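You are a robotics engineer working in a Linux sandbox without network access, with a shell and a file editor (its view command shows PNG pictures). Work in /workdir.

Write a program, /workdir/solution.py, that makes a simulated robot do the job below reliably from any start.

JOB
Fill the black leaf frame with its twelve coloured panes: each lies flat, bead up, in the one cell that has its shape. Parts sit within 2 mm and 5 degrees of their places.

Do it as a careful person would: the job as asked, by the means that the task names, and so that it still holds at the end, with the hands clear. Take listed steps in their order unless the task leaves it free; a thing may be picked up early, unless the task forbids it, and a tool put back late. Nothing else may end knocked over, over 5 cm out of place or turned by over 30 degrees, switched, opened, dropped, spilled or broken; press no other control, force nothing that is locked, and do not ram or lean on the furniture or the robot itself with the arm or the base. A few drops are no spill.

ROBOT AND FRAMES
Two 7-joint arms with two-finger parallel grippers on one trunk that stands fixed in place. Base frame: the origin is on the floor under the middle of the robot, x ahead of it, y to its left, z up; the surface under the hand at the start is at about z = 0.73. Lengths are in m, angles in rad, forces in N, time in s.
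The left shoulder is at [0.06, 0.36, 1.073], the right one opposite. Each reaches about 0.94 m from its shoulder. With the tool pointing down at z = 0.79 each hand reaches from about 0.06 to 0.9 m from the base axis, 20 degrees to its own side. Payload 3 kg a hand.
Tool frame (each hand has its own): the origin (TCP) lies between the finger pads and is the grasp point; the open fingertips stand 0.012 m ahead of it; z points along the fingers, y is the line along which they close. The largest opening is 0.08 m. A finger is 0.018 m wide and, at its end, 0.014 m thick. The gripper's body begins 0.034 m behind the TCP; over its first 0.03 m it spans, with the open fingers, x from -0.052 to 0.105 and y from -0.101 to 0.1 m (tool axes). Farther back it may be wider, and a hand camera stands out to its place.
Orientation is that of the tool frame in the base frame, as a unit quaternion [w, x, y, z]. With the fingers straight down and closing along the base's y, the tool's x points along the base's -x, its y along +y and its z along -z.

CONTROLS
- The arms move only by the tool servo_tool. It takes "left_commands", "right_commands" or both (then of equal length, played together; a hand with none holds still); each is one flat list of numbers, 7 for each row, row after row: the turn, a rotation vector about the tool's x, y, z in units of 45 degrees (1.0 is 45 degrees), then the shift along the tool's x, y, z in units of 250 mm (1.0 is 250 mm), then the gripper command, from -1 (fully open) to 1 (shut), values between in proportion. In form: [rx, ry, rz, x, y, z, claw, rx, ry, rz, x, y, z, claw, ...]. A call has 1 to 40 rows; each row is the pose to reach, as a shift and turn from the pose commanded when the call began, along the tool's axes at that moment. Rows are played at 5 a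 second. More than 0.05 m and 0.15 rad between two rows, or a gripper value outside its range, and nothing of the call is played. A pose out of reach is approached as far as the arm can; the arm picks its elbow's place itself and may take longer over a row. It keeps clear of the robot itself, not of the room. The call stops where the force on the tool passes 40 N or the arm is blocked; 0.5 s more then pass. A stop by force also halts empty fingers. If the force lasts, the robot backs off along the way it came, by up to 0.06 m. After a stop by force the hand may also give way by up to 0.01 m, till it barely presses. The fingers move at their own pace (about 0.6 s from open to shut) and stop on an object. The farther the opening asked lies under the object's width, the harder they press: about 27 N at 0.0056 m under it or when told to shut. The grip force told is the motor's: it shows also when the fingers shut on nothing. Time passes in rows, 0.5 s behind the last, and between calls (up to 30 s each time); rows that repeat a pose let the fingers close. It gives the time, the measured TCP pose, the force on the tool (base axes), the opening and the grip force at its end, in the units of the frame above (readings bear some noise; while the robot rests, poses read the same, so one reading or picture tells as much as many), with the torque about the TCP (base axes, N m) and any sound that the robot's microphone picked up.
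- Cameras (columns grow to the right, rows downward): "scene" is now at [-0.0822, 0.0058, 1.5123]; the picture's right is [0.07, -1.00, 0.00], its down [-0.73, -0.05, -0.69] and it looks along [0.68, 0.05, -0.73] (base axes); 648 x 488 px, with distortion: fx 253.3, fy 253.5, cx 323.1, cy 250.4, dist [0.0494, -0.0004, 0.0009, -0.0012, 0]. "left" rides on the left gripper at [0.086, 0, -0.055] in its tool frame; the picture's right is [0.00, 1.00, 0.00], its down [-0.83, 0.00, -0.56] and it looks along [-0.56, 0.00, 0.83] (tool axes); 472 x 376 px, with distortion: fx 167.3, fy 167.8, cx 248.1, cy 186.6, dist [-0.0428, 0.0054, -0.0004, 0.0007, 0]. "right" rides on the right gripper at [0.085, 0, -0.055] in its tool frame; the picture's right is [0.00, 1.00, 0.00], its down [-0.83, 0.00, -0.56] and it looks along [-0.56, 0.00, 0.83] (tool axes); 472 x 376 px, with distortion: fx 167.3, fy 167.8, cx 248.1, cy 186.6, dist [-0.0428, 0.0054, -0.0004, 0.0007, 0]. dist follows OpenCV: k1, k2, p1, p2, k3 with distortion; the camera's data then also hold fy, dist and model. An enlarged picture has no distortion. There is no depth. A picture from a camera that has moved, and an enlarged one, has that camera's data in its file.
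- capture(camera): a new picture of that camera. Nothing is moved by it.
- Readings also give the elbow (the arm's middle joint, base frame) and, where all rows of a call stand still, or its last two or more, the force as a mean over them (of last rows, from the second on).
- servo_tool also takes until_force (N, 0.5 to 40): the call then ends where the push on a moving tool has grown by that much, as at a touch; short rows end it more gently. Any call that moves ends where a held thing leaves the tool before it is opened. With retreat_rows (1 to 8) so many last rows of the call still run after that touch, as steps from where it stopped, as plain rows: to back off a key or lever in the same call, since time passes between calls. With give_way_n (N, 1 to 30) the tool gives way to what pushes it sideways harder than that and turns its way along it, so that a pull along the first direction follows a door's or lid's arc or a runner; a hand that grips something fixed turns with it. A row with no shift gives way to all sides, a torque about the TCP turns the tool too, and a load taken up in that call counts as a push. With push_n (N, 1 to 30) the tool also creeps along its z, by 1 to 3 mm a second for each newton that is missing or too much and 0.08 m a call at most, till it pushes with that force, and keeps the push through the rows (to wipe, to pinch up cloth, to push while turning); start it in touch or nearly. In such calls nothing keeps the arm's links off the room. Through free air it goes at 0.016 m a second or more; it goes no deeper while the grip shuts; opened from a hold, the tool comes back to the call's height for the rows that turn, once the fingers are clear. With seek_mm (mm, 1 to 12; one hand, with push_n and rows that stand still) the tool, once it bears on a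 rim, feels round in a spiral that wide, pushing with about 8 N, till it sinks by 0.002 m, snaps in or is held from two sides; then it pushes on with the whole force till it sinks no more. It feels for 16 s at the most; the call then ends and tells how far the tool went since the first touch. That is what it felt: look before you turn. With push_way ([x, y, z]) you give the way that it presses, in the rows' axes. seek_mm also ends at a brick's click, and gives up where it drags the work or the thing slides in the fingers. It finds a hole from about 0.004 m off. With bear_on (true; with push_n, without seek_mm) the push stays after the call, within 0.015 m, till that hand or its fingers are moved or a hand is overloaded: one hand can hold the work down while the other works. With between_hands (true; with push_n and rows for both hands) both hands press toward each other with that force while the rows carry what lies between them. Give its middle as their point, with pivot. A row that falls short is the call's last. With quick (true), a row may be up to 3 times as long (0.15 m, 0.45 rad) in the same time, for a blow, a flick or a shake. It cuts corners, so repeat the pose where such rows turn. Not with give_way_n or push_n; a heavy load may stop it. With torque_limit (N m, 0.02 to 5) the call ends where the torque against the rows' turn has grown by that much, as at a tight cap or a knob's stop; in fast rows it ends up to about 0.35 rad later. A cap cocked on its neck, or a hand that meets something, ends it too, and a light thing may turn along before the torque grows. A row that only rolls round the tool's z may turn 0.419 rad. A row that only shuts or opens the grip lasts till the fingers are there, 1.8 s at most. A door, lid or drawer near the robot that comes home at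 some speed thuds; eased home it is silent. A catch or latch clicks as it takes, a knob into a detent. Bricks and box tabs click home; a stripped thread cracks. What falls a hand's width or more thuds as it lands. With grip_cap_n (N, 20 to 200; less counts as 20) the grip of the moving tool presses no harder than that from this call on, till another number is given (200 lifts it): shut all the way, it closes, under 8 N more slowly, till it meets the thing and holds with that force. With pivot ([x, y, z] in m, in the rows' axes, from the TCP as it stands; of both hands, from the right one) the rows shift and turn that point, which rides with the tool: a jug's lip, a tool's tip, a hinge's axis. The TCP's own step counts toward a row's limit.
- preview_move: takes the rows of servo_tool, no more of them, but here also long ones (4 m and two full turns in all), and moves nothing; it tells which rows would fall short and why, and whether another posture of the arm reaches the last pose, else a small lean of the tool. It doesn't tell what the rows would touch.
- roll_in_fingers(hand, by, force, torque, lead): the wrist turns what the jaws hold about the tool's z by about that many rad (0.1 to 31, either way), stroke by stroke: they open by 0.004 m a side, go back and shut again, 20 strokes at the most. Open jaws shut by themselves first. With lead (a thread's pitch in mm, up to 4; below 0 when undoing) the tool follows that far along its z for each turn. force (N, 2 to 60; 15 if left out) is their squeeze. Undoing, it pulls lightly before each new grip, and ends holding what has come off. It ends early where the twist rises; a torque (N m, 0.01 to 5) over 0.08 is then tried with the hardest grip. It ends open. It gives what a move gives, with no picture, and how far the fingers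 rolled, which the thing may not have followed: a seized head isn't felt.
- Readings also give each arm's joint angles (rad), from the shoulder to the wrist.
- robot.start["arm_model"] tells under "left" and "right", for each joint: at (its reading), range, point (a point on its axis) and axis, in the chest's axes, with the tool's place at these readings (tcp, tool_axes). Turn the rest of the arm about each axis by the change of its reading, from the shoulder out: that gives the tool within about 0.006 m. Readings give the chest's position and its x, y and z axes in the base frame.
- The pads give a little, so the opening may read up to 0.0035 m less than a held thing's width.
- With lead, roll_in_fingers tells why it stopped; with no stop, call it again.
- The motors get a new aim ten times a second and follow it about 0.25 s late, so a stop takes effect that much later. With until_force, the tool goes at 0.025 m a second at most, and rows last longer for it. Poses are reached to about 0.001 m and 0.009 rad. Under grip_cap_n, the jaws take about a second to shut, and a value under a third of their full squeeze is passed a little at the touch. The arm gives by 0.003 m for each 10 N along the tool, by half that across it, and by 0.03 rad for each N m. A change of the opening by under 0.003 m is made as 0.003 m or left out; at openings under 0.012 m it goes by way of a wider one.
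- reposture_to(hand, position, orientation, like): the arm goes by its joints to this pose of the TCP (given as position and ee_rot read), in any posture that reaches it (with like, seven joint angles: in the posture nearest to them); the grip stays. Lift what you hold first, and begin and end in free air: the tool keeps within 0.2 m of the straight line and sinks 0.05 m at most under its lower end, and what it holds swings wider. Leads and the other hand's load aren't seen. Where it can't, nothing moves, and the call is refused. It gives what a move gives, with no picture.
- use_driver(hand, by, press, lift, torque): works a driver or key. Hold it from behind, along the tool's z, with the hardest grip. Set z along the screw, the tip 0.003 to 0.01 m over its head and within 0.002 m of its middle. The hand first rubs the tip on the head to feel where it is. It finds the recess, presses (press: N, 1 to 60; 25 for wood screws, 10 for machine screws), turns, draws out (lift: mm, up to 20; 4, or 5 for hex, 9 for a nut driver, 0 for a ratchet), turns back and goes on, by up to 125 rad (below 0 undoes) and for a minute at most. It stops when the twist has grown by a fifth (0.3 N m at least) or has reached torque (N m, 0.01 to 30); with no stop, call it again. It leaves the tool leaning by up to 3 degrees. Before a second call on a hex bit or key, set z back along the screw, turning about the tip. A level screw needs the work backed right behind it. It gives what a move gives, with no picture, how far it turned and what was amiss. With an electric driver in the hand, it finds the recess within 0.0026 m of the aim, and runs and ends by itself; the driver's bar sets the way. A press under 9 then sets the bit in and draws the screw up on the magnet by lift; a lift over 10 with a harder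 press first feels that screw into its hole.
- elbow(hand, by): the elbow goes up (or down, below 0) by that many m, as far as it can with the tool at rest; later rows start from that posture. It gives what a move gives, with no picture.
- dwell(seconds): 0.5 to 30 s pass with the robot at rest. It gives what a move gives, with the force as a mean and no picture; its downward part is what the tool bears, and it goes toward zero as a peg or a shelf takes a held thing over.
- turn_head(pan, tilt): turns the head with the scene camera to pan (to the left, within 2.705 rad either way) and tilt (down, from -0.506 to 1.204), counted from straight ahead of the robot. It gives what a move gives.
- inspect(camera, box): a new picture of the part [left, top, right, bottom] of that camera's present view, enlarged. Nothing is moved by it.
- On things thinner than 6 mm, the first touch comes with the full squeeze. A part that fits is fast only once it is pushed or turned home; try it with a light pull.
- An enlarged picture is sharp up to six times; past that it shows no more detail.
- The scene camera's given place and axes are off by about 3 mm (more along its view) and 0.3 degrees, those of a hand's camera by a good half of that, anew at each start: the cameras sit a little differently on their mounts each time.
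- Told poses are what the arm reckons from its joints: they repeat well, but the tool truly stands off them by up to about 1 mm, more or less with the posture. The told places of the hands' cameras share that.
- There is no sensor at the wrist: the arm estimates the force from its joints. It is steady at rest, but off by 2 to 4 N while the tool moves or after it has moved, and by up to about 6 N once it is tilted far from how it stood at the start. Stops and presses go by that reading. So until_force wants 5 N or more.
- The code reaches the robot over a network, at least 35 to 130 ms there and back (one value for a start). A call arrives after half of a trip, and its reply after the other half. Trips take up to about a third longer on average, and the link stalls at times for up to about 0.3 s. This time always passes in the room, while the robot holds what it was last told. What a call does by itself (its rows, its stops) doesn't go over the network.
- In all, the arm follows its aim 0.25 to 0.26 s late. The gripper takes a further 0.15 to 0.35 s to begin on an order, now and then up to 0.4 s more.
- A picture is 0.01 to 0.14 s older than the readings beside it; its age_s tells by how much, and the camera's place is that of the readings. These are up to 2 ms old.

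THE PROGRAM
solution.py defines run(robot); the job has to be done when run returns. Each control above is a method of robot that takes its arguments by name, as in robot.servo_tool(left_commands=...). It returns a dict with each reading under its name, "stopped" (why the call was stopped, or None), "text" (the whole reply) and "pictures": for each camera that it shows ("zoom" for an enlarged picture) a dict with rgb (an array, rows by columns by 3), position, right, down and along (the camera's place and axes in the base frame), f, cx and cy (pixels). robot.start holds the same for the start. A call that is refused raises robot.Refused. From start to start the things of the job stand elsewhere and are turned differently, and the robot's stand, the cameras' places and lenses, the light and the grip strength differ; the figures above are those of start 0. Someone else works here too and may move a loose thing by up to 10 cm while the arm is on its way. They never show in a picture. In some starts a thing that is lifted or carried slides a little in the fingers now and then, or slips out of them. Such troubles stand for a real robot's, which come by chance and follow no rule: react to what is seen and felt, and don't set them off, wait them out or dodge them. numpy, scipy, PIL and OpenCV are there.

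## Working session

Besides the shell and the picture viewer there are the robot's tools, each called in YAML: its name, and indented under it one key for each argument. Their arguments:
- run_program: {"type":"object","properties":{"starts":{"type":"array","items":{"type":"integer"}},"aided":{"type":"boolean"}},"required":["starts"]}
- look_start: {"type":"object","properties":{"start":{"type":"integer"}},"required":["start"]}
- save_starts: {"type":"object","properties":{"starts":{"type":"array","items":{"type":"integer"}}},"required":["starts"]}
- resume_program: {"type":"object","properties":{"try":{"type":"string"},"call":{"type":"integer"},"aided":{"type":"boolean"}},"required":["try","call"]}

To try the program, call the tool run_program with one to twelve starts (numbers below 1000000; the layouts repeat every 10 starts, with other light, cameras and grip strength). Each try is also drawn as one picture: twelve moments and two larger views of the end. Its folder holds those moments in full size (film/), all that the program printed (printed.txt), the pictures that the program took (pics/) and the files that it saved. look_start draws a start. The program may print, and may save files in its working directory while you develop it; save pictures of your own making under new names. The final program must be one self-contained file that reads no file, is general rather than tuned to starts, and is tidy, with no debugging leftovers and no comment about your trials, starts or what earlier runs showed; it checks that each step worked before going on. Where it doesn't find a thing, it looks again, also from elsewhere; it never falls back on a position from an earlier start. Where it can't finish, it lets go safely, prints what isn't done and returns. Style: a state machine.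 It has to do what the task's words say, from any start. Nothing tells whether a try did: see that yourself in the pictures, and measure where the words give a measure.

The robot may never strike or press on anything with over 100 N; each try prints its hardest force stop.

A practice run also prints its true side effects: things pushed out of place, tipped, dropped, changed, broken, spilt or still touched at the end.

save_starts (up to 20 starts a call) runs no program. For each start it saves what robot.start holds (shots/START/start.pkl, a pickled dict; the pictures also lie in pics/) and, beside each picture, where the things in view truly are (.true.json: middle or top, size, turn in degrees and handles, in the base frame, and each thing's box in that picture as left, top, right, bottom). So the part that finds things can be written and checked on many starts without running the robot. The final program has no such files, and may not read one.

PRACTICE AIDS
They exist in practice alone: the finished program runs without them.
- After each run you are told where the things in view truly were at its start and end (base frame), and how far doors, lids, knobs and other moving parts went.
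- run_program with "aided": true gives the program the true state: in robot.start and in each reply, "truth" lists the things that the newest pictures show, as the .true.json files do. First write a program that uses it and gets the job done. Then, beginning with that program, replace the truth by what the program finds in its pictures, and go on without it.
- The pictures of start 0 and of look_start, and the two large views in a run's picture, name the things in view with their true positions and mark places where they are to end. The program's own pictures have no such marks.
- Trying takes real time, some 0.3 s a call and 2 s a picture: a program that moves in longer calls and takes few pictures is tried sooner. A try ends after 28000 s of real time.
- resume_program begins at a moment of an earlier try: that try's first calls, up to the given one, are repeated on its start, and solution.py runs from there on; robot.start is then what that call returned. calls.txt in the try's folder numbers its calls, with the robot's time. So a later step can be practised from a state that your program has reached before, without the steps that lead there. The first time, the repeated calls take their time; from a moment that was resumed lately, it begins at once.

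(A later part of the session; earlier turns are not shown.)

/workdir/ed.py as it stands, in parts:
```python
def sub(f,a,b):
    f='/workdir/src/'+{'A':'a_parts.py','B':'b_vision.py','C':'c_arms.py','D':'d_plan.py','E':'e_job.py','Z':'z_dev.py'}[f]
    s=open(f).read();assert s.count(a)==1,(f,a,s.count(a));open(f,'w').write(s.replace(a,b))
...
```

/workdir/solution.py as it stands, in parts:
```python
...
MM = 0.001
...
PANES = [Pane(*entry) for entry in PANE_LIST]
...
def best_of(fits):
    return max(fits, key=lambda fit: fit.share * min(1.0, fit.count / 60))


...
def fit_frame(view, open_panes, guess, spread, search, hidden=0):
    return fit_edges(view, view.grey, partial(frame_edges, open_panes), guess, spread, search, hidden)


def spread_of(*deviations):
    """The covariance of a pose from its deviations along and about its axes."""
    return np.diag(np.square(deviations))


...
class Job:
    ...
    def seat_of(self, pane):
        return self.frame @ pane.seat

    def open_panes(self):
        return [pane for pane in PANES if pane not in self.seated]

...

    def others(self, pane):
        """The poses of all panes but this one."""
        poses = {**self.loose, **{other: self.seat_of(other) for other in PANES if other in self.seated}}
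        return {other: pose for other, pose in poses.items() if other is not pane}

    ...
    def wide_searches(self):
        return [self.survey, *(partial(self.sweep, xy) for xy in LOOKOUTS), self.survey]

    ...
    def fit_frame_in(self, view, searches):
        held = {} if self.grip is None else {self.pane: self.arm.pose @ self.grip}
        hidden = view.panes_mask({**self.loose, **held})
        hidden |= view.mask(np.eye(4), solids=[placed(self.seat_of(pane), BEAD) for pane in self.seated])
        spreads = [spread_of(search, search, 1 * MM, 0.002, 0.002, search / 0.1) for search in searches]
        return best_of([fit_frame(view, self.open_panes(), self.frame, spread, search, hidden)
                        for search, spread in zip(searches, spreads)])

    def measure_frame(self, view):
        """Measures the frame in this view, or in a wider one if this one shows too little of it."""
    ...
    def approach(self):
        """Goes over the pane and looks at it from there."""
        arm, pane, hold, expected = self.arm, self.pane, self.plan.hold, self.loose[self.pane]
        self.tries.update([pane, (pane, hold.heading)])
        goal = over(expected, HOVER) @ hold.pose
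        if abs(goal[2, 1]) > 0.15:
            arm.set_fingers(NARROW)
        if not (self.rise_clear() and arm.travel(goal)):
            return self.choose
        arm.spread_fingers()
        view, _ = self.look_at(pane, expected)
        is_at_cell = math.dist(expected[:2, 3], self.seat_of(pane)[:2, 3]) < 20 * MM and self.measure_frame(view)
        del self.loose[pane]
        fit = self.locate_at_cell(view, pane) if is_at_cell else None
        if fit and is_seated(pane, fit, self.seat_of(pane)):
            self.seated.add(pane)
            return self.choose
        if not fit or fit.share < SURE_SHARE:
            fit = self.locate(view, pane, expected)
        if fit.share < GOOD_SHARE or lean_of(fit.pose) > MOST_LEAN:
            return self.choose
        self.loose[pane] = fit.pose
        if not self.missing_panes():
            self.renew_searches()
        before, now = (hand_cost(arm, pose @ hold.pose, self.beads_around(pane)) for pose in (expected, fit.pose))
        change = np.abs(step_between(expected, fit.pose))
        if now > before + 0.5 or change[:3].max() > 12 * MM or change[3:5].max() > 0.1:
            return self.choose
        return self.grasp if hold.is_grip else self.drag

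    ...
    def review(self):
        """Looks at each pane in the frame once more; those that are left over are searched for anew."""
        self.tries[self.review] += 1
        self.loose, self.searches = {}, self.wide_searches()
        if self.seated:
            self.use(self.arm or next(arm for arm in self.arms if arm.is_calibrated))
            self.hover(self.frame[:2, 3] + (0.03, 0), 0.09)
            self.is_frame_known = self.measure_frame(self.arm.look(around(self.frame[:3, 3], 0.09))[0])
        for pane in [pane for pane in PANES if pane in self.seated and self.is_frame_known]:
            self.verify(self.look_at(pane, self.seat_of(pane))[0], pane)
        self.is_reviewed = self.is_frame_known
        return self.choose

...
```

```bash
cd /workdir && cat src/c_arms.py src/d_plan.py; cat build.py ed.py
```

```text
# ------------------------------------------------------------------------------------ arms
DOWN = make_pose(turn=(0, math.pi, 0))
SHOULDER = np.array([0.06, 0.36, 1.073])
PARKED = np.array([0.36, 0.54, 1.02])
FLANGE, WRIST_OFFSET, WRIST_REACH, UPRIGHT_REACH = 0.207, 0.088, 0.7194, 0.785
ROLL_MIDDLE, ROLL_RANGE = -45 * DEG, 154 * DEG
NARROW, WIDE = 20 * MM, 80 * MM
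# Hands turn only within this box, clear of what stands at the sides of the table.
TURNING_BOX = (np.array([0.0, -0.22, 0.0]), np.array([0.78, 0.22, 2.0]))


def zoom_box(camera, pose, points):
    """The box around the points in the plain picture of a camera that stands at the pose."""
    seen = placed(np.linalg.inv(pose), points)
    rays = np.clip(seen[:, :2] / np.maximum(seen[:, 2:], 0.01), -2, 2)
    lens = np.array([[camera["f"], 0, camera["cx"]], [0, camera.get("fy", camera["f"]), camera["cy"]], [0, 0, 1]])
    pixels = cv2.projectPoints(at_height(rays, 1), np.zeros(3), np.zeros(3), lens,
                               np.array(camera.get("dist", [0] * 5), float))[0][:, 0]
    size = np.array(camera["rgb"].shape[1::-1])
    low = np.clip(pixels.min(0), 0, size - 41)
    return [int(value) for value in (*low, *np.clip(pixels.max(0), low + 40, size - 1))]


def around(point, radius):
    angles = np.arange(0, 360, 30) * DEG
    return point + radius * np.c_[np.cos(angles), np.sin(angles), 0 * angles]


def hand_solids(opening):
    """Convex solids, in the tool's axes, that cover what the hand's camera sees of the hand."""
    solids = [box_corners((-0.05, 0.022), (-0.11, 0.11), (-0.06, -0.034))]
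    for side in (-1, 1):
        def across(*distances):
            return side * (opening / 2 + np.array(distances))
        solids.append(box_corners((-0.009, 0.009), across(-0.002, 0.0145), (-0.007, 0.0097)))
        solids.append(np.r_[box_corners((-0.012, 0.012), across(0.005, 0.016), [-0.003]),
                            box_corners((-0.012, 0.012), across(0.002, 0.035), [-0.036])])
    return solids


class Arm:
    """One arm, with its gripper and its camera."""

    def __init__(self, robot, name):
        self.robot, self.name = robot, name
        self.side = 1 if name == "left" else -1
        self.shoulder = SHOULDER * (1, self.side, 1)
        self.parked = make_pose(PARKED * (1, self.side, 1)) @ DOWN
        self.reading = robot.start
        self.reading_error = np.zeros(3)
        self.aim = self.pose
        self.claw = -1.0
        self.camera = robot.start["pictures"][name]
        self.camera_in_tool = np.linalg.inv(self.pose) @ camera_pose(self.camera)
        self.mount = np.eye(4)
        self.is_calibrated = False

    @property
    def pose(self):
        w, x, y, z = self.reading[f"{self.name}_ee_rot"]
        return make_pose(self.reading[f"{self.name}_position"] + self.reading_error,
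                         Rotation.from_quat((x, y, z, w)).as_rotvec())

    @property
    def width(self):
        return self.reading[f"{self.name}_width"]

    @property
    def holds_bead(self):
        return self.claw > 0.9 and -4 * MM < self.width - BEAD_WIDTH < 2 * MM

    @property
    def is_wound_up(self):
        """Whether the forearm has rolled so far that the wrist is near the end of its range."""
        return abs(self.reading[f"{self.name}_joint angles"][4]) > 1.8

    def is_at(self, pose):
        step = step_between(pose, self.pose)
        return np.linalg.norm(step[:3]) < 2.5 * MM and np.linalg.norm(step[3:]) < 0.03

    def bearing(self, pose):
        return math.atan2(pose[1, 3] - self.shoulder[1], pose[0, 3] - self.shoulder[0])

    def roll(self, pose):
        """How far the wrist is turned from the middle of its range."""
        return wrapped(math.atan2(-pose[0, 1], pose[1, 1]) - self.bearing(pose) - self.side * ROLL_MIDDLE)

    def heading(self, pose):
        """The hand's turn about the vertical, counted through the wrist's range."""
        return self.bearing(pose) + self.side * ROLL_MIDDLE + self.roll(pose)

    def spare_reach(self, pose):
        wrist = pose[:3, 3] - FLANGE * pose[:3, 2] - self.shoulder
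        along = wrist @ pose[:3, 2]
        return WRIST_REACH - math.hypot(along, math.sqrt(max(wrist @ wrist - along ** 2, 0)) - WRIST_OFFSET)

    def lean(self, pose):
        """The pose's orientation with its heading taken out."""
        return make_pose(turn=(0, 0, -self.heading(pose))) @ shifted(pose, -pose[:3, 3])

    def line(self, start, goal):
        """Rows from the start to the goal, turning the way that the wrist allows."""
        shift, turn = goal[:3, 3] - start[:3, 3], self.heading(goal) - self.heading(start)
        lean = step_between(self.lean(start), self.lean(goal))
        count = math.ceil(max(np.linalg.norm(shift) / 0.03, (abs(turn) + np.linalg.norm(lean)) / 0.12) - 0.001)
        return [make_pose(start[:3, 3] + part * shift, (0, 0, self.heading(start) + part * turn))
                @ nudged(self.lean(start), part * lean) for part in np.arange(1, count + 1) / max(count, 1)]

    def route(self, start, goal, is_loaded=False):
        """Rows from the start to the goal by way of the turning box, where an empty hand is upright."""
        stops, step = [start, goal], step_between(start, goal)
        if np.linalg.norm(step[:3]) > 0.04 or np.linalg.norm(step[3:]) > 0.2:
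            for pose in (start, goal):
                place = np.clip(pose[:3, 3], *TURNING_BOX)
                outward = (place - self.shoulder) * (1, 1, 0)
                place -= unit(outward) * max(0, np.linalg.norm(outward) - UPRIGHT_REACH)
                stops.insert(-1, make_pose(place, (0, 0, self.heading(pose))) @ (self.lean(goal) if is_loaded else DOWN))
        return [row for first, second in zip(stops, stops[1:]) for row in self.line(first, second)]

    def commands(self, poses):
        """The poses as rows from the present aim; their turns run on past half a turn."""
        rows, last = [], np.zeros(3)
        for pose in poses:
            shift, turn = np.split(step_between(self.aim, pose), 2)
            last = turn - 2 * math.pi * unit(turn) if turn @ last < -2 else turn
            rows += [*last / (45 * DEG), *shift / 0.25, self.claw]
        return {f"{self.name}_commands": [float(value) for value in rows]}

    def would_reach(self, poses):
        stride = math.ceil(len(poses) / 40)
        preview = self.robot.preview_move(**self.commands(poses[::-stride][::-1]))
        return not any("would fall short" in key for key in preview)

    def follow(self, poses, **options):
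        """Plays the poses as rows. False if the arm was stopped on the way."""
        for first in range(0, len(poses), 25):
            rows = poses[first:first + 25]
            self.reading = self.robot.servo_tool(**self.commands(rows), **options)
            if self.reading["stopped"]:
                self.aim = self.pose
                return False
            self.aim = rows[-1]
        return True

    def travel(self, goal, straight=False, **options):
        """Moves through free air. False if the goal isn't reached."""
        for _ in range(2):
            rows = self.line(self.aim, goal) if straight else self.route(self.aim, goal, self.holds_bead)
            if not self.follow(rows + [goal], **options):
                return False
            if self.is_at(goal):
                return True
            self.aim = self.pose
        return False

    def rise_to(self, z):
        return self.aim[2, 3] >= z or self.travel(raised(self.aim, z - self.aim[2, 3]), straight=True)

    def park(self, straight):
        """Goes to the arm's own side; by its joints where the wrist is wound up."""
        self.rise_to(TABLE_Z + (0.15 if self.is_wound_up else 0.06))
        if self.is_wound_up or not (self.is_at(self.parked) or self.travel(self.parked, straight)):
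            self.rise_to(TABLE_Z + 0.15)
            self.reading = self.robot.reposture_to(
                hand=self.name, position=self.parked[:3, 3].tolist(), orientation=[0, 0, 1, 0],
                like=list(self.robot.start[f"{self.name}_joint angles"]))
            self.aim = self.pose
        return self.is_at(self.parked)

    def set_fingers(self, opening):
        claw = 1 - 2 * opening / WIDE
        if claw != self.claw:
            self.claw = claw
            self.follow([self.aim] * 3)

    def spread_fingers(self):
        """Takes the fingers out of the camera's way, unless the hand leans sideways."""
        if abs(self.aim[2, 1]) < 0.15:
            self.set_fingers(WIDE)

    def look(self, points):
        """An enlarged view of the points, and the tool's pose as the camera's place tells it.

        The hand has to be free: the aim, as reckoned here, is drawn towards that pose."""
        box = zoom_box(self.camera, self.pose @ self.camera_in_tool, points)
        view = View(self.robot.inspect(camera=self.name, box=box)["pictures"]["zoom"], self.mount)
        tool = view.told @ np.linalg.inv(self.camera_in_tool)
        view.hidden |= view.mask(tool, solids=hand_solids(self.width))
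        if self.is_calibrated:
            self.aim = nudged(self.aim, 0.5 * step_between(self.aim, tool))
        return view, tool

    def calibrate(self, sightings):
        """Finds how the camera sits on the hand, and what the position readings lack.

        sightings: (tool pose as read, view, fit) of one level thing.
        Returns that thing's pose, or None if the sightings don't agree."""
        first = sightings[0][2].pose
        level = flat_pose(first[:2, 3], first[2, 3], yaw_of(first))
        arm_noise = spread_of(*[0.25 * MM] * 3, *[0.001] * 3)
        weights = [np.linalg.inv(np.linalg.cholesky(fit.covariance + arm_noise)) for _, _, fit in sightings]

        def misfits(values):
            mount, thing = nudged(np.eye(4), values[:6]), nudged(level, values[6:])
            seen = [weight @ step_between(thing, view.told @ mount @ np.linalg.inv(view.pose) @ fit.pose)
                    for weight, (_, view, fit) in zip(weights, sightings)]
            return np.concatenate([*seen, values[:3] / (2.5 * MM), values[3:6] / 0.004, values[9:11] / 0.001,
                                   [(thing[2, 3] - TABLE_Z - CELL_FLOOR) / (1 * MM)]])

        def gaps(values):
            told = [view.told[:3, 3] - placed(tool, values[:3]) - values[3:] for tool, view, _ in sightings]
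            return np.concatenate([*told, 0.3 * values[3:]]) / MM

        values = least_squares(misfits, np.zeros(12), x_scale=MM).x
        self.miss = np.abs(misfits(values)).max()
        if np.abs(misfits(values)).max() > 6:
            return None
        places = least_squares(gaps, np.zeros(6), x_scale=MM).x
        self.mount, self.is_calibrated = nudged(np.eye(4), values[:6]), True
        self.camera_in_tool[:3, 3], self.reading_error = places[:3], places[3:]
        self.aim = shifted(self.aim, self.reading_error)
        return nudged(level, values[6:])


# -------------------------------------------------------------------------------- planning
# A hold is the tool's pose in a pane's axes. In a grip, the jaws close on two flats of the bead.
Hold = namedtuple("Hold", "heading tilt pose is_grip")
Plan = namedtuple("Plan", "cost arm pane hold stage")
HOVER = 30 * MM
CARRY_HEIGHT = 35 * MM
SIDE_LIMIT = 0.37
DRAG_TILT, DRAG_LENGTH = 40 * DEG, 50 * MM
FINGERTIP = np.array([-0.009, 0, 0.012])
HAND_BOXES = np.array([[(-0.009, -0.024, -0.034), (0.009, 0.024, 0.012)],
                       [(-0.052, -0.101, -0.064), (0.105, 0.101, -0.034)]])
HAND_CORNERS = np.concatenate([box_corners(*box.T) for box in HAND_BOXES])
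HAND_BODY = box_corners((-0.035, 0.035), (-0.101, 0.101), [-0.034])


def tilted(heading, tilt):
    """The tool pointing down, then tilted so that its camera's side rises."""
    return make_pose(turn=(0, 0, heading)) @ make_pose(turn=(0, tilt, 0)) @ DOWN


def bead_hold(heading, tilt):
    height = THICKNESS + 1.8 * MM + FINGERTIP @ (-abs(math.sin(tilt)), 0, math.cos(tilt))
    return Hold(heading, tilt, raised(tilted(heading, tilt), height), True)


def fingertip_hold(heading, spot):
    pose = shifted(tilted(heading, DRAG_TILT), (*spot, THICKNESS)) @ make_pose(-FINGERTIP)
    return Hold(heading, DRAG_TILT, pose, False)


HOLDS = [bead_hold((22.5 + 45 * i) * DEG, tilt * DEG) for i in range(8) for tilt in (0, -10, 10, 20, 30, 38, 45)]


def over(pose, height):
    """The pane's pose, moved along its bead till it is higher by that much."""
    return pose @ make_pose((0, 0, height / pose[2, 2]))


def hold_cost(pane, hold):
    """Upright holds are best, and those in which the pane lies across the camera's view."""
    across = abs(pane.long_axis @ (-math.sin(hold.heading), math.cos(hold.heading)))
    return 1.5 * abs(hold.tilt) + (0 if pane.is_round else 0.6 * (1 - across))


def hides_pane(pane, hold):
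    """Whether the pane's middle lies behind the fingers, as the hand's camera sees it."""
    return pane.centre @ (math.cos(hold.heading), math.sin(hold.heading), 0) > 8 * MM


def beads_of(poses):
    return np.concatenate([placed(pose, BEAD) for pose in poses] + [np.zeros((1, 3))])


def hand_cost(arm, tool, beads):
    """What speaks against the hand standing there; infinite where it can't."""
    spare = min(arm.spare_reach(tool), arm.spare_reach(raised(tool, HOVER)))
    lowest = placed(tool, HAND_CORNERS)[:, 2].min() - TABLE_Z
    if spare < 2 * MM or abs(arm.roll(tool)) > ROLL_RANGE or lowest < 2 * MM:
        return math.inf
    points = (beads - tool[:3, 3]) @ tool[:3, :3]
    outside = np.maximum(HAND_BOXES[:, :1] - points, points - HAND_BOXES[:, 1:])
    clearance = np.linalg.norm(np.maximum(outside, 0), axis=2).min()
    if clearance < 1.5 * MM:
        return math.inf
    overhang = np.abs(placed(tool, HAND_BODY)[:, 1]).max() - SIDE_LIMIT
    return 0.4 * max(0, 1 - spare / (12 * MM)) + max(0, 1 - clearance / (6 * MM)) + 8 * max(0, overhang)


def transfers(ways, pane, start, goal, beads):
    """(cost, arm, hold) for each of the ways that can take the pane from the start to the goal."""
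    options = []
    for extra, arm, hold in ways:
        cost = extra + hold_cost(pane, hold) + hand_cost(arm, start @ hold.pose, beads)
        if cost < math.inf:
            cost += hand_cost(arm, goal @ hold.pose, beads)
        if cost < math.inf:
            turn = abs(arm.heading(goal @ hold.pose) - arm.heading(start @ hold.pose))
            options.append((cost + 0.03 * turn, arm, hold))
    return options


def direct_plans(arms, pane, pose, seat, beads):
    """Plans that take the pane straight to its cell, where a tilted hand counts double."""
    ways = [(1.5 * abs(hold.tilt), arm, hold) for arm in arms for hold in HOLDS if not hides_pane(pane, hold)]
    return [Plan(cost, arm, pane, hold, None) for cost, arm, hold in transfers(ways, pane, pose, seat, beads)]


def staged_plans(arms, pane, pose, seat, beads, stages):
    """Plans that first move the pane to a stage from which it can be taken to its cell."""
    ways = [(0.9, arm, hold) for arm in arms for hold in HOLDS if hand_cost(arm, pose @ hold.pose, beads) < math.inf]
    onward = [min((plan.cost for plan in direct_plans(arms, pane, stage, seat, beads)), default=math.inf)
              for stage in (stages if ways else [])]
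    plans = []
    for way in ways:
        options = [Plan(cost + rest, arm, pane, hold, stage) for stage, rest in zip(stages, onward) if rest < math.inf
                   for cost, arm, hold in transfers([way], pane, pose, stage, beads)]
        plans += sorted(options, key=lambda plan: plan.cost)[:3]
    return plans


def drag_plans(arms, pane, pose, beads):
    """Plans that draw a pane whose bead is out of reach towards a shoulder, by a spot on its glass."""
    if any(math.dist(pose[:2, 3], arm.shoulder[:2]) < UPRIGHT_REACH + DRAG_LENGTH for arm in arms):
        return []
    points, directions = pane.rim
    spots = (points + 4 * MM * left_of(directions))[::4]
    spots = [spot for spot in spots if np.linalg.norm(points - spot, axis=1).min() > 3.9 * MM]
    beads, plans = np.r_[beads, placed(pose, BEAD)], []
    for arm in arms:
        way = arm.bearing(pose) + math.pi
        stage = shifted(pose, DRAG_LENGTH * np.array([math.cos(way), math.sin(way), 0]))
        for spot in spots:
            hold = fingertip_hold(way - yaw_of(pose), spot)
            cost = 2.6 + 5 * math.dist(spot, pane.centre[:2]) + hand_cost(arm, pose @ hold.pose, beads)
            if cost < math.inf:
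                plans.append(Plan(cost, arm, pane, hold, stage))
    return sorted(plans, key=lambda plan: plan.cost)[:5]


def misfit(pane, pose, seat):
    """How far the pane's outline, seen from above, stands out over that of a centred pane."""
    points, directions = pane.rim
    moved = placed(np.linalg.inv(seat) @ pose, at_height(points, 0))[:, :2] - points
    return -(moved * left_of(directions)).sum(1).min()


import glob,sys
s=''.join(open(f).read() for f in sorted(glob.glob('/workdir/src/[a-y]_*.py')))
s=s.replace('#NODES#\n',open('/workdir/src/nodes.txt').read()).rstrip('\n')+'\n'
open('/workdir/core.py','w').write(s)
if len(sys.argv)>1:
    if sys.argv[1]=='dev': s+=open('/workdir/src/z_dev.py').read()
    open('/workdir/solution.py','w').write(s)
def sub(f,a,b):
    f='/workdir/src/'+{'A':'a_parts.py','B':'b_vision.py','C':'c_arms.py','D':'d_plan.py','E':'e_job.py','Z':'z_dev.py'}[f]
    s=open(f).read();assert s.count(a)==1,(f,a,s.count(a));open(f,'w').write(s.replace(a,b))
def between(f,a,b,new):
    f='/workdir/src/'+{'A':'a_parts.py','B':'b_vision.py','C':'c_arms.py','D':'d_plan.py','E':'e_job.py','Z':'z_dev.py'}[f]
    s=open(f).read();assert s.count(a)==1,(f,a,s.count(a));i=s.index(a);j=s.index(b,i+1) if b else len(s);open(f,'w').write(s[:i]+new+s[j:])
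```

```bash
cd /workdir && ls runs | tail -30; grep -n -B6 -A6 "narrow" runs/017_start130/log.txt | grep -v "pic " | awk 'NR<0' ; grep -n "  frame 0.[67]" runs/01[4-7]*/log.txt | cut -c1-200 | head -30; cat ok.py; cat lg.sh
```

```text
012_start76
012_start89
013_start47
013_start53
013_start65
013_start89
014_start100
014_start101
014_start102
014_start103
014_start104
014_start105
014_start106
014_start107
014_start108
014_start109
015_start111
015_start113
015_start116
015_start117
015_start118
015_start119
016_start120
016_start122
016_start124
016_start125
017_start130
017_start131
017_start136
017_start137
runs/017_start130/log.txt:534:     frame 0.78 452 [-1.12 -0.50 0.51 -0.30 -1.21 -0.31] [0.05 0.04 0.09]
runs/017_start130/log.txt:577:     frame 0.79 216 [-2.59 -3.80 -0.02 -5.85 1.61 9.18] [0.10 0.09 0.13]
runs/017_start130/log.txt:587:     frame 0.69 328 [2.57 4.65 -1.74 3.27 1.43 -8.54] [0.05 0.05 0.06]
runs/017_start130/log.txt:595:     frame 0.72 153 [0.67 -0.22 0.67 1.26 2.10 0.97] [0.06 0.21 0.09]
runs/017_start131/log.txt:497:     frame 0.72 76 [-0.37 -0.44 0.48 -6.11 1.05 0.84] [0.12 0.28 0.15]
"""Digest of dev runs: weakest fits, troubles."""
import sys,re,glob,numpy as np
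for f in sorted(glob.glob(f'runs/{sys.argv[1]}_*/log.txt')):
    s=open(f).read()
    g=lambda p:np.array([[float(x) for x in m] for m in re.findall(p,s)]).reshape(-1,2)
    look,grip,fr,se=g(r' look ([\d.]+) (\d+)'),g(r' grip ([\d.]+) (\d+)'),g(r'   frame ([\d.]+) (\d+)'),g(r'seated \d+ ([\d.]+) \d+ ([\d.]+)')
    lag=[float(x) for x in re.findall(r'   insert (-?[\d.]+)',s)]
    print(f[5:-8],'look',np.sort(look[:,0])[:2],'grip',grip.min(0),'frame',fr.min(0),'seat',np.sort(se[:,0])[:2],se[:,1].max(),'lag',max(lag),'n_align',s.count('   align '),
      {k:s.count(k) for k in ('STOPPED','preview short','fallen','slid?','\ndrag') if s.count(k)})
#!/bin/bash
# digest of a run's log
f=runs/$1/log.txt
grep -E "FORCED|STOPPED|preview short|patch|fallen|^put_back|^sweep|^survey|find frame|narrow|mount|Error" $f | sed -E 's/row ([0-9]+)(, [0-9]+)*/row \1/' | cut -c1-${2:-130}
```

```bash
cd /workdir && cat src/a_parts.py | cut -c1-220
```

```text
"""Fills the black leaf frame with its twelve coloured panes.

The frame and the panes are found by fitting their outlines to the pictures. A pane is taken by
its bead, measured again in the fingers, lined up over its cell, lowered in and looked at.
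Poses are 4 x 4 matrices in the base frame unless said otherwise; lengths are in metres.
"""
import math
from collections import Counter, namedtuple
from functools import partial

import cv2
import numpy as np
from scipy.optimize import least_squares
from scipy.spatial.transform import Rotation

MM = 0.001
DEG = math.pi / 180

# ------------------------------------------------------------------------------- the parts
# The frame's axes: origin on the floor of the heart cell, y towards the leaf's tip, z up.
# NODES are the corners of the leads' middle lines. A pane has the axes of the frame, with
# the origin under its bead.
NODES = MM * np.array([
#NODES#
])
PANE_LIST = [
    ("right foot", "green", [0, 1, 2, 3, 4, 5]),
    ("right lower", "yellow", [6, 0, 5, 7, 8]),
    ("right middle", "orange", [9, 6, 8, 10, 11]),
    ("right upper", "red", [12, 9, 11, 13, 14, 15]),
    ("right tip", "orange", [16, 12, 15, 17, 18, 19]),
    ("left tip", "red", [20, 16, 19, 21, 22]),
    ("left upper", "yellow", [23, 20, 22, 24, 25]),
    ("left middle", "orange", [26, 23, 25, 27, 28, 29]),
    ("left lower", "yellow", [30, 26, 29, 31, 32, 33]),
    ("left foot", "green", [34, 30, 33, 35, 36]),
    ("heart", "red", [20, 23, 26, 30, 34, 37, 38, 1, 0, 6, 9, 12, 16]),
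    ("stem", "brown", [39, 40, 41, 42, 38, 37]),
]
BORDER_NODES = [38, 1, 2, 3, 4, 5, 7, 8, 10, 11, 13, 14, 15, 17, 18, 19, 21, 22, 24, 25, 27,
                28, 29, 31, 32, 33, 35, 36, 34, 37, 39, 40, 41, 42]
STEM_BEAD = MM * np.array([10.45, -74.75])
HALF_LEAD = 1.96 * MM
CELL_DEPTH = 3.8 * MM
CELL_FLOOR = 5.2 * MM
PLAY = 0.66 * MM
THICKNESS = 4.85 * MM
BEAD_RADIUS = 6.5 * MM
BEAD_WIDTH = 12.0 * MM
BEAD_TOP = 18.7 * MM
BEAD = np.array([(r * math.cos(i * 45 * DEG), r * math.sin(i * 45 * DEG), z)
                 for r, z in ((BEAD_RADIUS, THICKNESS), (BEAD_RADIUS, 15.7 * MM), (4 * MM, BEAD_TOP))
                 for i in range(8)])
HUES = {"red": (1, 16), "orange": (22, 14), "yellow": (45, 16), "green": (80, 28), "brown": (22, 18)}

TABLE_Z = 0.73
WORK_MIDDLE = np.array([0.68, 0.05])
WORK_HALF_SIZE = np.array([0.34, 0.5])


# -------------------------------------------------------------------------------- geometry
def make_pose(position=(0, 0, 0), turn=(0, 0, 0)):
    pose = np.eye(4)
    pose[:3, :3] = Rotation.from_rotvec(turn).as_matrix()
    pose[:3, 3] = position
    return pose


def flat_pose(xy, z, yaw):
    return make_pose((xy[0], xy[1], z), (0, 0, yaw))


def nudged(pose, step):
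    """The pose after a shift and a turn along its own axes."""
    return pose @ make_pose(step[:3], step[3:])


def step_between(first, second):
    """The shift and turn, along the first pose's axes, that lead to the second."""
    between = np.linalg.inv(first) @ second
    return np.r_[between[:3, 3], Rotation.from_matrix(between[:3, :3]).as_rotvec()]


def shifted(pose, shift):
    return make_pose(shift) @ pose


def raised(pose, height):
    return shifted(pose, (0, 0, height))


def placed(pose, points):
    return np.asarray(points) @ pose[:3, :3].T + pose[:3, 3]


def yaw_of(pose):
    return math.atan2(pose[1, 0], pose[0, 0])


def lean_of(pose):
    return math.acos(min(1.0, abs(pose[2, 2])) * np.sign(pose[2, 2]))


def wrapped(angle):
    return (angle + math.pi) % (2 * math.pi) - math.pi


def at_height(points, z):
    return np.c_[points, np.broadcast_to(z, len(points))]


def box_corners(xs, ys, zs):
    return np.array([(x, y, z) for x in xs for y in ys for z in zs])


def left_of(directions):
    return np.stack([-directions[..., 1], directions[..., 0]], -1)


def unit(vectors):
    return vectors / np.linalg.norm(vectors, axis=-1, keepdims=True)


def inset(polygon, margin):
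    """An anticlockwise polygon with each side moved inward by the margin."""
    normals = left_of(unit(np.roll(polygon, -1, 0) - polygon))
    before = np.roll(normals, 1, 0)
    return polygon + margin * (normals + before) / (1 + (normals * before).sum(1))[:, None]


def centroid(polygon):
    following = np.roll(polygon, -1, 0)
    areas = (left_of(polygon) * following).sum(1)
    return ((polygon + following) * areas[:, None]).sum(0) / (3 * areas.sum())


def blunted(polygon):
    """The polygon with its sharp corners cut off, as they are on the panes."""
    corners = []
    for before, corner, after in zip(np.roll(polygon, 1, 0), polygon, np.roll(polygon, -1, 0)):
        back, on = unit(before - corner), unit(after - corner)
        if left_of(on) @ back > 0 and on @ back > 0.4:
            cut = 2.4 * MM / np.linalg.norm(on - back)
            corners += [corner + cut * back, corner + cut * on]
        else:
            corners.append(corner)
    return np.array(corners)


def along_sides(polygon, spacing, skip):
    """Points on a polygon's sides, away from its corners, and the sides' directions."""
    points, directions = [], []
    for start, end in zip(polygon, np.roll(polygon, -1, 0)):
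        direction = unit(end - start)
        for distance in np.arange(skip, np.linalg.norm(end - start) - skip, spacing):
            points.append(start + distance * direction)
            directions.append(direction)
    return np.array(points), np.array(directions)


def prism_faces(polygon, low, high):
    bottom, top = at_height(polygon, low), at_height(polygon, high)
    return [top] + [np.array([bottom[i - 1], bottom[i], top[i], top[i - 1]]) for i in range(len(top))]


def ring_edges(rings, first=0):
    """Points on the level edges of a solid made of stacked anticlockwise rings.

    Returns the points, the edges' directions, and the normals of the faces above and below."""
    edges = []
    for level, ring in list(enumerate(rings))[first:]:
        for side, (start, end) in enumerate(zip(ring, np.roll(ring, -1, 0))):
            direction, length = unit(end - start), np.linalg.norm(end - start)
            above = unit(np.cross(direction, rings[level + 1][side] - start)) if level + 1 < len(rings) else (0, 0, 1)
            below = unit(np.cross(direction, start - rings[level - 1][side])) if level else (0, 0, -1)
            distances = np.arange(0.7 * MM, length - 0.7 * MM, 0.6 * MM)
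            edges += [(start + distance * direction, direction, above, below) for distance in distances]
    return np.array(edges, float).transpose(1, 0, 2)


class Pane:
    """The shape of a pane and of its cell."""

    def __init__(self, name, colour, nodes):
        self.name, self.colour = f"{colour} {name} pane", colour
        self.cell = inset(NODES[nodes], HALF_LEAD)
        self.cell_rim = along_sides(self.cell, 1.0 * MM, 1.0 * MM)
        outline = inset(self.cell, PLAY)
        bead = STEM_BEAD if name == "stem" else centroid(outline)
        self.seat = make_pose((*bead, 0))
        self.outline = blunted(outline - bead)
        self.rim = along_sides(self.outline, 0.6 * MM, 1.5 * MM)
        self.faces = prism_faces(self.outline, 0, THICKNESS)
        self.edges = ring_edges([at_height(self.outline, z) for z in (0, THICKNESS)])
        self.corners = np.r_[at_height(self.outline, 0), BEAD[-8:]]
        self.centre = np.r_[centroid(self.outline), 0]
        self.radius = np.linalg.norm(self.outline, axis=1).max()
        self.long_axis = np.linalg.svd(self.rim[0] - self.rim[0].mean(0), full_matrices=False)[2][0]
        self.is_round = name == "heart"


PANES = [Pane(*entry) for entry in PANE_LIST]
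BEAD_EDGES = ring_edges(BEAD.reshape(3, 8, 3), first=1)
BORDER = inset(NODES[BORDER_NODES], -HALF_LEAD)
BORDER_RIM = along_sides(BORDER[::-1], 1.0 * MM, 4 * MM)
BORDER_FACES = prism_faces(BORDER, -3 * MM, CELL_DEPTH)
```

```bash
cd /workdir && sed -n 525,605p runs/017_start130/log.txt | cut -c1-170; cat show.py; cat pv.py
```

```text
   seated 3 0.97 470 2.70 2.13
   verdict 3 False (2, 0.746, 1.4)
   look 0.56 256 [9.78 4.40 3.42 -92.37 -127.47 -35.52]
   fallen 0.73 163 [739.59 -29.92 737.90] 47.10
choose call 388 t 602.60 cpu 80.76 J [0.45 1.27 0.17 0.73 -0.13 1.23 1.78]
review call 388 t 602.60 cpu 80.79
   pic 102
     narrow 0.78 449
   pic 103
     frame 0.78 452 [-1.12 -0.50 0.51 -0.30 -1.21 -0.31] [0.05 0.04 0.09]
   pic 104
   seated 0 0.96 290 1.22 0.73
   verdict 0 True (0, 0.745, 2.4)
   pic 105
   seated 1 0.96 346 0.43 0.10
   verdict 1 True (0, 0.745, 2.5)
   pic 106
   seated 2 0.96 361 0.49 0.42
   verdict 2 True (0, 0.745, 2.3)
   pic 107
   seated 4 0.83 317 3.36 0.53
   verdict 4 False (0, 0.745, 1.8)
   pic 108
   seated 5 0.97 181 2.04 0.81
   verdict 5 True (0, 0.745, 2.4)
   pic 109
   seated 6 0.97 464 1.01 0.33
   verdict 6 True (0, 0.745, 0.9)
   pic 110
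   seated 7 0.97 364 0.86 0.89
   verdict 7 True (0, 0.745, 0.7)
   pic 111
   seated 8 0.94 304 0.83 0.32
   verdict 8 True (0, 0.745, 1.3)
   pic 112
   seated 9 0.92 318 0.31 0.38
   verdict 9 True (0, 0.745, 0.7)
   pic 113
   seated 10 0.93 229 0.24 0.17
   verdict 10 True (0, 0.745, 2.0)
   pic 114
   seated 11 0.91 235 0.87 0.93
   verdict 11 True (0, 0.745, 2.0)
choose call 402 t 614.40 cpu 87.01 J [0.21 0.95 0.39 1.33 -0.40 0.94 0.69]
survey call 402 t 614.40 cpu 87.01
   pic 115
   pic 116
choose call 406 t 628.10 cpu 89.66
approach call 407 t 628.10 cpu 89.68 pane 4 right h 202 tilt 0 cost 0.37 
   pic 117
     narrow 0.79 216
   pic 118
     frame 0.79 216 [-2.59 -3.80 -0.02 -5.85 1.61 9.18] [0.10 0.09 0.13]
   seated 4 0.49 254 2.38 2.30
   verdict 4 False (0, 0.745, 7.1)
   look 0.68 389 [-6.62 -13.57 -3.70 -18.99 104.29 13.81]
   fallen 0.73 191 [764.72 4.07 732.15] 27.80
choose call 411 t 638.30 cpu 96.29 J [0.26 1.36 0.52 0.70 -0.56 1.18 -1.35]
approach call 412 t 638.30 cpu 96.31 pane 4 right h 22 tilt 0 cost 0.05 
   pic 119
     narrow 0.42 116
   pic 120
     frame 0.69 328 [2.57 4.65 -1.74 3.27 1.43 -8.54] [0.05 0.05 0.06]
   seated 4 0.97 592 0.97 0.67
   verdict 4 True (0, 0.745, 1.6)
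choose call 417 t 653.30 cpu 97.13 J [0.37 1.18 0.15 0.98 -0.04 0.97 1.62]
approach call 418 t 653.30 cpu 97.14 pane 3 right h 292 tilt 0 cost 0.04 
   pic 121
     narrow 0.59 103
   pic 122
     frame 0.72 153 [0.67 -0.22 0.67 1.26 2.10 0.97] [0.06 0.21 0.09]
   seated 3 0.94 463 2.65 2.28
   verdict 3 False (2, 0.746, 2.0)
   look 0.71 347 [1.16 -7.67 4.98 -34.52 8.05 1.75]
   fallen 0.72 246 [731.29 -37.93 732.79] 36.56
grasp call 423 t 664.60 cpu 105.55
carry call 426 t 678.50 cpu 105.56 J [0.01 1.26 0.73 1.11 -0.80 1.06 -2.78]
align call 428 t 680.30 cpu 105.57
   pic 123
     grip 0.85 293 [-0.27 0.25 18.72] [-0.11 0.25 0.48 2.03 10.26 2.38]
     frame 0.95 248 [-0.02 -0.43 0.11 0.22 -0.85 -0.33] [0.04 0.07 0.10]
import sys
from viz import *
L=load(sys.argv[1]);ims=[]
for i in map(int,sys.argv[2:]):
    l=L[i];v,tool=getview(l);im=base(v)
    if l['grip'] is not None:
        p=PANES[l['pane']];g=tool@l['grip']
        draw(im,edge_pixels(v,g,*pane_edges(p,0,v,g)[:2])[0][::2],(0,255,255))
    if l['frame'] is not None:
        op=[p for k,p in enumerate(PANES) if k not in l['seated']]
        draw(im,edge_pixels(v,l['frame'],*frame_edges(op,v,l["frame"])[:2])[0][::2],(255,0,255))
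    ims.append((f"{i} {l['state']} {l['pane']}",im))
mont(ims,3,'m.png')
import sys
from viz import *
ims=[]
for a in sys.argv[1:]:
    run,i=a.split(':');run=[r for r in __import__('os').listdir('runs') if r.endswith('_start'+run)][-1] if '_' not in run else run
    l=load(run)[int(i)];v,_=getview(l)
    im=np.clip(v.rgb,0,255).astype(np.uint8);s=300/max(im.shape[:2]);im=cv2.resize(im,None,fx=s,fy=s,interpolation=cv2.INTER_AREA)
    o=np.zeros((250,300,3),np.uint8);o[:min(250,im.shape[0]),:im.shape[1]]=im[:250]
    ims.append((f"{a} {l['state']} {l['pane']}",o))
mont(ims,4,'m.png')
```

```bash
cd /workdir && cat > e7.py <<'EOF'
from ed import *
sub('E','''    def others(self, pane):
''','''    def lies_at_cell(self, pane):
        return pane in self.loose and math.dist(self.loose[pane][:2, 3], self.seat_of(pane)[:2, 3]) < 20 * MM

    def others(self, pane):
''')
sub('E','''        spreads = [spread_of(search, search, 1 * MM, 0.002, 0.002, search / 0.1) for search in searches]
        return best_of([fit_frame(view, self.open_panes(), self.frame, spread, search, hidden)
''','''        empty = [pane for pane in self.open_panes() if pane in held or not self.lies_at_cell(pane)]
        spreads = [spread_of(search, search, 1 * MM, 0.002, 0.002, search / 0.1) for search in searches]
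        return best_of([fit_frame(view, empty, self.frame, spread, search, hidden)
''')
sub('E','''        is_at_cell = math.dist(expected[:2, 3], self.seat_of(pane)[:2, 3]) < 20 * MM and self.measure_frame(view)
''','''        is_at_cell = self.lies_at_cell(pane) and self.measure_frame(view)
''')
sub('E','''        self.loose, self.searches = {}, self.wide_searches()
        if self.seated:
''','''        if self.seated:
''')
sub('E','''        for pane in [pane for pane in PANES if pane in self.seated and self.is_frame_known]:
''','''        self.loose, self.searches = {}, self.wide_searches()
        for pane in [pane for pane in PANES if pane in self.seated and self.is_frame_known]:
''')
EOF
python e7.py && python build.py dev && python -c "import ast;ast.parse(open('solution.py').read())" && echo ok
```

```text
ok
```

run_program:
  starts: [140,143,148]
  aided: true

```text
start 140: the program ran to its end; ended at 523 s after 349 calls; force stops 0; side effects: none; picture: runs/018_start140/film.png
truly, at the start (base frame, m): leaf pane middle [0.533, -0.236, 0.739], turned -11.0 degrees; leaf pane middle [0.716, 0.188, 0.739], turned -173.0 degrees; leaf pane middle [0.701, -0.255, 0.739], turned 141.0 degrees; leaf pane middle [0.872, 0.282, 0.739], turned 135.0 degrees; leaf pane middle [0.84, -0.162, 0.739], turned -102.0 degrees; leaf pane middle [0.682, 0.254, 0.739], turned 85.0 degrees; leaf pane middle [0.695, -0.176, 0.739], turned 38.0 degrees; leaf pane middle [0.845, 0.191, 0.739], turned 32.0 degrees; leaf pane middle [0.528, 0.147, 0.739], turned 112.0 degrees; leaf pane middle [0.484, -0.074, 0.739], turned -82.0 degrees; leaf pane middle [0.6, 0.174, 0.739], turned 68.0 degrees; leaf pane middle [0.794, -0.256, 0.74], turned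 71.0 degrees; letter s block middle [0.675, 0.385, 0.742], turned -65.0 degrees; leaf frame middle [0.71, 0.008, 0.736], turned -90.0 degrees; large silicone mat middle [0.71, 0.01, 0.731], turned -90.0 degrees; letter n block middle [0.61, 0.445, 0.742], turned -165.0 degrees
truly, at the end (base frame, m): leaf pane middle [0.655, -0.04, 0.745], turned -90.0 degrees; leaf pane middle [0.681, -0.048, 0.745], turned -89.0 degrees; leaf pane middle [0.722, -0.049, 0.745], turned -90.0 degrees; leaf pane middle [0.734, -0.039, 0.745], turned -90.0 degrees; leaf pane middle [0.76, -0.007, 0.745], turned -90.0 degrees; leaf pane middle [0.763, 0.029, 0.745], turned -90.0 degrees; leaf pane middle [0.729, 0.059, 0.745], turned -90.0 degrees; leaf pane middle [0.717, 0.066, 0.745], turned -91.0 degrees; leaf pane middle [0.679, 0.062, 0.745], turned -90.0 degrees; leaf pane middle [0.652, 0.058, 0.745], turned -90.0 degrees; leaf pane middle [0.68, 0.01, 0.745], turned -91.0 degrees; leaf pane middle [0.624, 0.003, 0.745], turned -90.0 degrees; brass lock middle [0.6, 0.535, 0.741], turned -75.0 degrees; letter n block middle [0.61, 0.445, 0.742], turned -165.0 degrees; iron chase middle [0.69, 0.61, 0.742], turned -90.0 degrees
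open [] {'survey': 2, 'approach': 16, 'insert': 16, 'check': 14, 'set_down': 1, 'review': 2}

start 143: the program ran to its end; ended at 552 s after 370 calls; force stops 0; side effects: none; picture: runs/018_start143/film.png
truly, at the start (base frame, m): leaf pane middle [0.498, -0.204, 0.739], turned 7.0 degrees; leaf pane middle [0.674, 0.261, 0.739], turned -139.0 degrees; leaf pane middle [0.652, -0.203, 0.739], turned 144.0 degrees; leaf pane middle [0.902, 0.278, 0.739], turned 160.0 degrees; leaf pane middle [0.774, -0.136, 0.739], turned -95.0 degrees; leaf pane middle [0.63, 0.34, 0.739], turned 104.0 degrees; leaf pane middle [0.645, -0.125, 0.739], turned 38.0 degrees; leaf pane middle [0.896, 0.125, 0.739], turned 22.0 degrees; leaf pane middle [0.508, 0.334, 0.739], turned 117.0 degrees; leaf pane middle [0.467, 0.007, 0.739], turned -127.0 degrees; leaf pane middle [0.487, 0.21, 0.739], turned 80.0 degrees; leaf pane middle [0.75, -0.23, 0.74], turned 91.0 degrees; leaf frame middle [0.66, 0.059, 0.736], turned -90.0 degrees; large silicone mat middle [0.66, 0.06, 0.731], turned -90.0 degrees; letter s block middle [0.625, 0.435, 0.742], turned -65.0 degrees; letter n block middle [0.56, 0.495, 0.742], turned -165.0 degrees
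truly, at the end (base frame, m): leaf pane middle [0.604, 0.009, 0.745], turned -90.0 degrees; leaf pane middle [0.631, 0.002, 0.745], turned -89.0 degrees; leaf pane middle [0.672, 0.001, 0.745], turned -91.0 degrees; leaf pane middle [0.684, 0.011, 0.745], turned -90.0 degrees; leaf pane middle [0.711, 0.043, 0.745], turned -90.0 degrees; leaf pane middle [0.715, 0.079, 0.745], turned -90.0 degrees; leaf pane middle [0.679, 0.109, 0.745], turned -90.0 degrees; leaf pane middle [0.667, 0.117, 0.745], turned -90.0 degrees; leaf pane middle [0.63, 0.112, 0.745], turned -90.0 degrees; leaf pane middle [0.602, 0.107, 0.745], turned -91.0 degrees; leaf pane middle [0.631, 0.06, 0.745], turned -90.0 degrees; leaf pane middle [0.573, 0.053, 0.745], turned -91.0 degrees; brass lock middle [0.55, 0.585, 0.741], turned -75.0 degrees; letter n block middle [0.56, 0.495, 0.742], turned -165.0 degrees; letter s block middle [0.625, 0.435, 0.742], turned -65.0 degrees; iron chase middle [0.64, 0.66, 0.742], turned -90.0 degrees
open [] {'survey': 1, 'approach': 17, 'insert': 16, 'check': 14, 'set_down': 2, 'review': 1}

start 148: the program ran to its end; ended at 758 s after 500 calls; force stops 0; side effects: none; picture: runs/018_start148/film.png
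truly, at the start (base frame, m): leaf pane middle [0.494, -0.155, 0.739], turned 4.0 degrees; leaf pane middle [0.736, 0.18, 0.739], turned -172.0 degrees; leaf pane middle [0.702, -0.253, 0.739], turned 144.0 degrees; leaf pane middle [0.821, 0.279, 0.739], turned 154.0 degrees; leaf pane middle [0.866, -0.154, 0.739], turned -87.0 degrees; leaf pane middle [0.692, 0.258, 0.739], turned 97.0 degrees; leaf pane middle [0.695, -0.175, 0.739], turned 38.0 degrees; leaf pane middle [0.83, 0.194, 0.739], turned 35.0 degrees; leaf pane middle [0.514, 0.254, 0.739], turned 79.0 degrees; leaf pane middle [0.519, -0.029, 0.739], turned -129.0 degrees; leaf pane middle [0.489, 0.112, 0.739], turned 47.0 degrees; leaf pane middle [0.921, -0.227, 0.74], turned 111.0 degrees; letter s block middle [0.675, 0.385, 0.742], turned -65.0 degrees; leaf frame middle [0.71, 0.009, 0.736], turned -90.0 degrees; large silicone mat middle [0.71, 0.01, 0.731], turned -90.0 degrees; letter a block middle [0.75, 0.43, 0.742], turned 80.0 degrees
truly, at the end (base frame, m): leaf pane middle [0.654, -0.04, 0.745], turned -90.0 degrees; leaf pane middle [0.681, -0.048, 0.745], turned -90.0 degrees; leaf pane middle [0.723, -0.048, 0.745], turned -90.0 degrees; leaf pane middle [0.734, -0.039, 0.745], turned -90.0 degrees; leaf pane middle [0.761, -0.007, 0.745], turned -90.0 degrees; leaf pane middle [0.764, 0.029, 0.745], turned -90.0 degrees; leaf pane middle [0.73, 0.059, 0.745], turned -90.0 degrees; leaf pane middle [0.717, 0.067, 0.745], turned -90.0 degrees; leaf pane middle [0.679, 0.062, 0.745], turned -91.0 degrees; leaf pane middle [0.652, 0.057, 0.745], turned -89.0 degrees; leaf pane middle [0.681, 0.01, 0.745], turned -89.0 degrees; leaf pane middle [0.624, 0.003, 0.745], turned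 -89.0 degrees; brass lock middle [0.6, 0.535, 0.741], turned -75.0 degrees; letter n block middle [0.61, 0.445, 0.742], turned -165.0 degrees; iron chase middle [0.69, 0.61, 0.742], turned -90.0 degrees; letter s block middle [0.675, 0.385, 0.742], turned -65.0 degrees
open [] {'survey': 1, 'approach': 26, 'insert': 23, 'check': 20, 'recover': 1, 'look_around': 1, 'set_down': 1, 'review': 1}
```

```bash
cd /workdir && python ok.py 018; grep -h "verdict" runs/018_*/log.txt | awk '{print $3, $4, $5}' | sort | uniq -c; grep -n "Error\|Traceback" runs/018_*/log.txt | head; sed -n 1,200p runs/018_start140/log.txt | grep -n "survey" | head; grep -n "^review\|^survey\|verdict.*False" runs/018_start140/log.txt | cut -c1-120
```

```text
018_start140 look [0.09 0.88] grip [  0.8 158. ] frame [ 0.9 63. ] seat [0.87 0.88] 4.03 lag 1.56 n_align 37 {'fallen': 1, 'slid?': 2}
018_start143 look [0.89 0.9 ] grip [  0.76 137.  ] frame [ 0.86 63.  ] seat [0.58 0.9 ] 5.94 lag 1.79 n_align 45 {'slid?': 1}
018_start148 look [0.26 0.85] grip [ 0.78 55.  ] frame [ 0.87 69.  ] seat [0.52 0.67] 7.11 lag 2.54 n_align 61 {'STOPPED': 1, 'fallen': 3, 'slid?': 4, '\ndrag': 1}
      1 False (0, 0.745,
      3 False (10, 0.748,
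      4 False (2, 0.746,
      2 False (3, 0.746,
      2 False (4, 0.746,
      4 False (4, 0.747,
      2 False (4, 0.748,
      2 False (5, 0.746,
      2 False (6, 0.747,
      5 False (7, 0.748,
     83 True (0, 0.745,
2:survey call 0 t 0 cpu 0.49
2:survey call 0 t 0 cpu 0.49
117:   verdict 2 False (3, 0.746, 1.1)
123:   verdict 2 False (3, 0.746, 1.1)
363:   verdict 3 False (2, 0.746, 1.9)
369:   verdict 3 False (2, 0.746, 1.9)
390:review call 294 t 449.60 cpu 39.18
427:survey call 307 t 456.00 cpu 43.73
457:review call 330 t 499.90 cpu 49.19
```

```bash
cd /workdir && grep -v "pic \|align\|grip\|verdict.*True\|seated\|frame 0.9" runs/018_start140/log.txt | cut -c1-130 | sed -n '1,30p'; echo ...; grep -n -B3 -A8 "look 0.09" runs/018_start140/log.txt | cut -c1-130; sed -n 425,440p runs/018_start140/log.txt | cut -c1-130
```

```text
choose call 0 t 0 cpu 0.49
survey call 0 t 0 cpu 0.49
   find frame 0.85 1953 [676.89 11.03 736.78]
choose call 4 t 6.40 cpu 11.19
calibrate call 5 t 6.40 cpu 11.30
   calibrate 0.98 1506 [679.63 10.86 739.19]
   calibrate 0.99 1401 [680.57 8.19 738.77]
   calibrate 0.99 1508 [681.09 10.06 739.43]
   calibrate 0.96 1530 [682.66 10.30 738.70]
   mount [-0.17 -0.37 3.68 0.43 1.65 1.75] [85.12 0.05 -54.86] [1.00 0.18 -0.46] [680.99 9.87 735.63] 1.47
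choose call 14 t 36.20 cpu 12.16 J [-0.04 1.10 0.82 1.40 -0.86 1.02 -2.38]
approach call 15 t 36.20 cpu 12.26 pane 9 right h 248 tilt 0 cost 0.04 
   look 0.97 354 [0.31 -1.29 -0.52 0.49 3.05 -39.52]
grasp call 17 t 39.00 cpu 12.42
carry call 20 t 45.30 cpu 12.42 J [-0.24 0.75 0.71 2.22 -1.02 0.55 -1.61]
insert call 25 t 51.10 cpu 12.75
   insert -0.06 [-1.10 -1.10 -1.60]
   floor -0.16 [-1.10 -1.00 -1.70]
check call 30 t 58.20 cpu 12.76
choose call 31 t 58.20 cpu 13.54 J [0.08 1.10 0.73 1.36 -0.78 0.98 -1.77]
approach call 32 t 58.20 cpu 13.67 pane 10 right h 112 tilt 0 cost 0.08 
   look 0.09 24 [-21.66 -5.38 -5.73 20.09 19.22 403.88]
   fallen 0.67 88 [40.31 96.98 177.72] 43.28
choose call 34 t 61.30 cpu 20.59 J [0.34 1.24 0.75 1.10 -0.82 1.09 -2.09]
approach call 35 t 61.30 cpu 20.71 pane 8 right h 292 tilt 0 cost 0.10 
   look 0.88 280 [0.85 2.39 -0.03 -1.43 6.80 23.30]
grasp call 37 t 73.70 cpu 20.87
carry call 40 t 79.60 cpu 20.87 J [0.47 0.96 0.41 1.55 -0.52 0.74 0.35]
insert call 46 t 89.10 cpu 21.19
   insert -0.32 [-0.40 -1.20 -2.10]
...
40-choose call 31 t 58.20 cpu 13.54 J [0.08 1.10 0.73 1.36 -0.78 0.98 -1.77]
41-approach call 32 t 58.20 cpu 13.67 pane 10 right h 112 tilt 0 cost 0.08 
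42-   pic 10
43:   look 0.09 24 [-21.66 -5.38 -5.73 20.09 19.22 403.88]
44-   fallen 0.67 88 [40.31 96.98 177.72] 43.28
45-choose call 34 t 61.30 cpu 20.59 J [0.34 1.24 0.75 1.10 -0.82 1.09 -2.09]
46-approach call 35 t 61.30 cpu 20.71 pane 8 right h 292 tilt 0 cost 0.10 
47-   pic 11
48-   look 0.88 280 [0.85 2.39 -0.03 -1.43 6.80 23.30]
49-grasp call 37 t 73.70 cpu 20.87
50-carry call 40 t 79.60 cpu 20.87 J [0.47 0.96 0.41 1.55 -0.52 0.74 0.35]
51-align call 43 t 87.10 cpu 20.89
   verdict 11 True (0, 0.745, 2.8)
choose call 307 t 456.00 cpu 43.73 J [0.30 0.94 0.27 1.32 -0.27 0.93 0.63]
survey call 307 t 456.00 cpu 43.73
   pic 87
   pic 88
choose call 311 t 468.40 cpu 44.61
approach call 312 t 468.40 cpu 44.63 pane 10 left h 248 tilt 0 cost 0.07 
   pic 89
   look 0.97 301 [0.46 0.96 -0.55 -0.19 -1.57 17.71]
grasp call 314 t 474.70 cpu 48.00
carry call 317 t 484.20 cpu 48.01 J [0.08 0.52 0.13 2.37 -0.26 0.26 -0.64]
align call 319 t 490.60 cpu 48.03
   pic 90
     grip 0.91 169 [0.02 -0.02 18.81] [-0.03 -0.02 0.53 -0.52 4.58 0.25]
     frame 0.96 112 [0.17 -0.94 -0.61 0.51 0.02 0.15] [0.03 0.06 0.08]
   align 0.84 [-0.48 0.67 30.01 6.37 -6.64 2.26]
```

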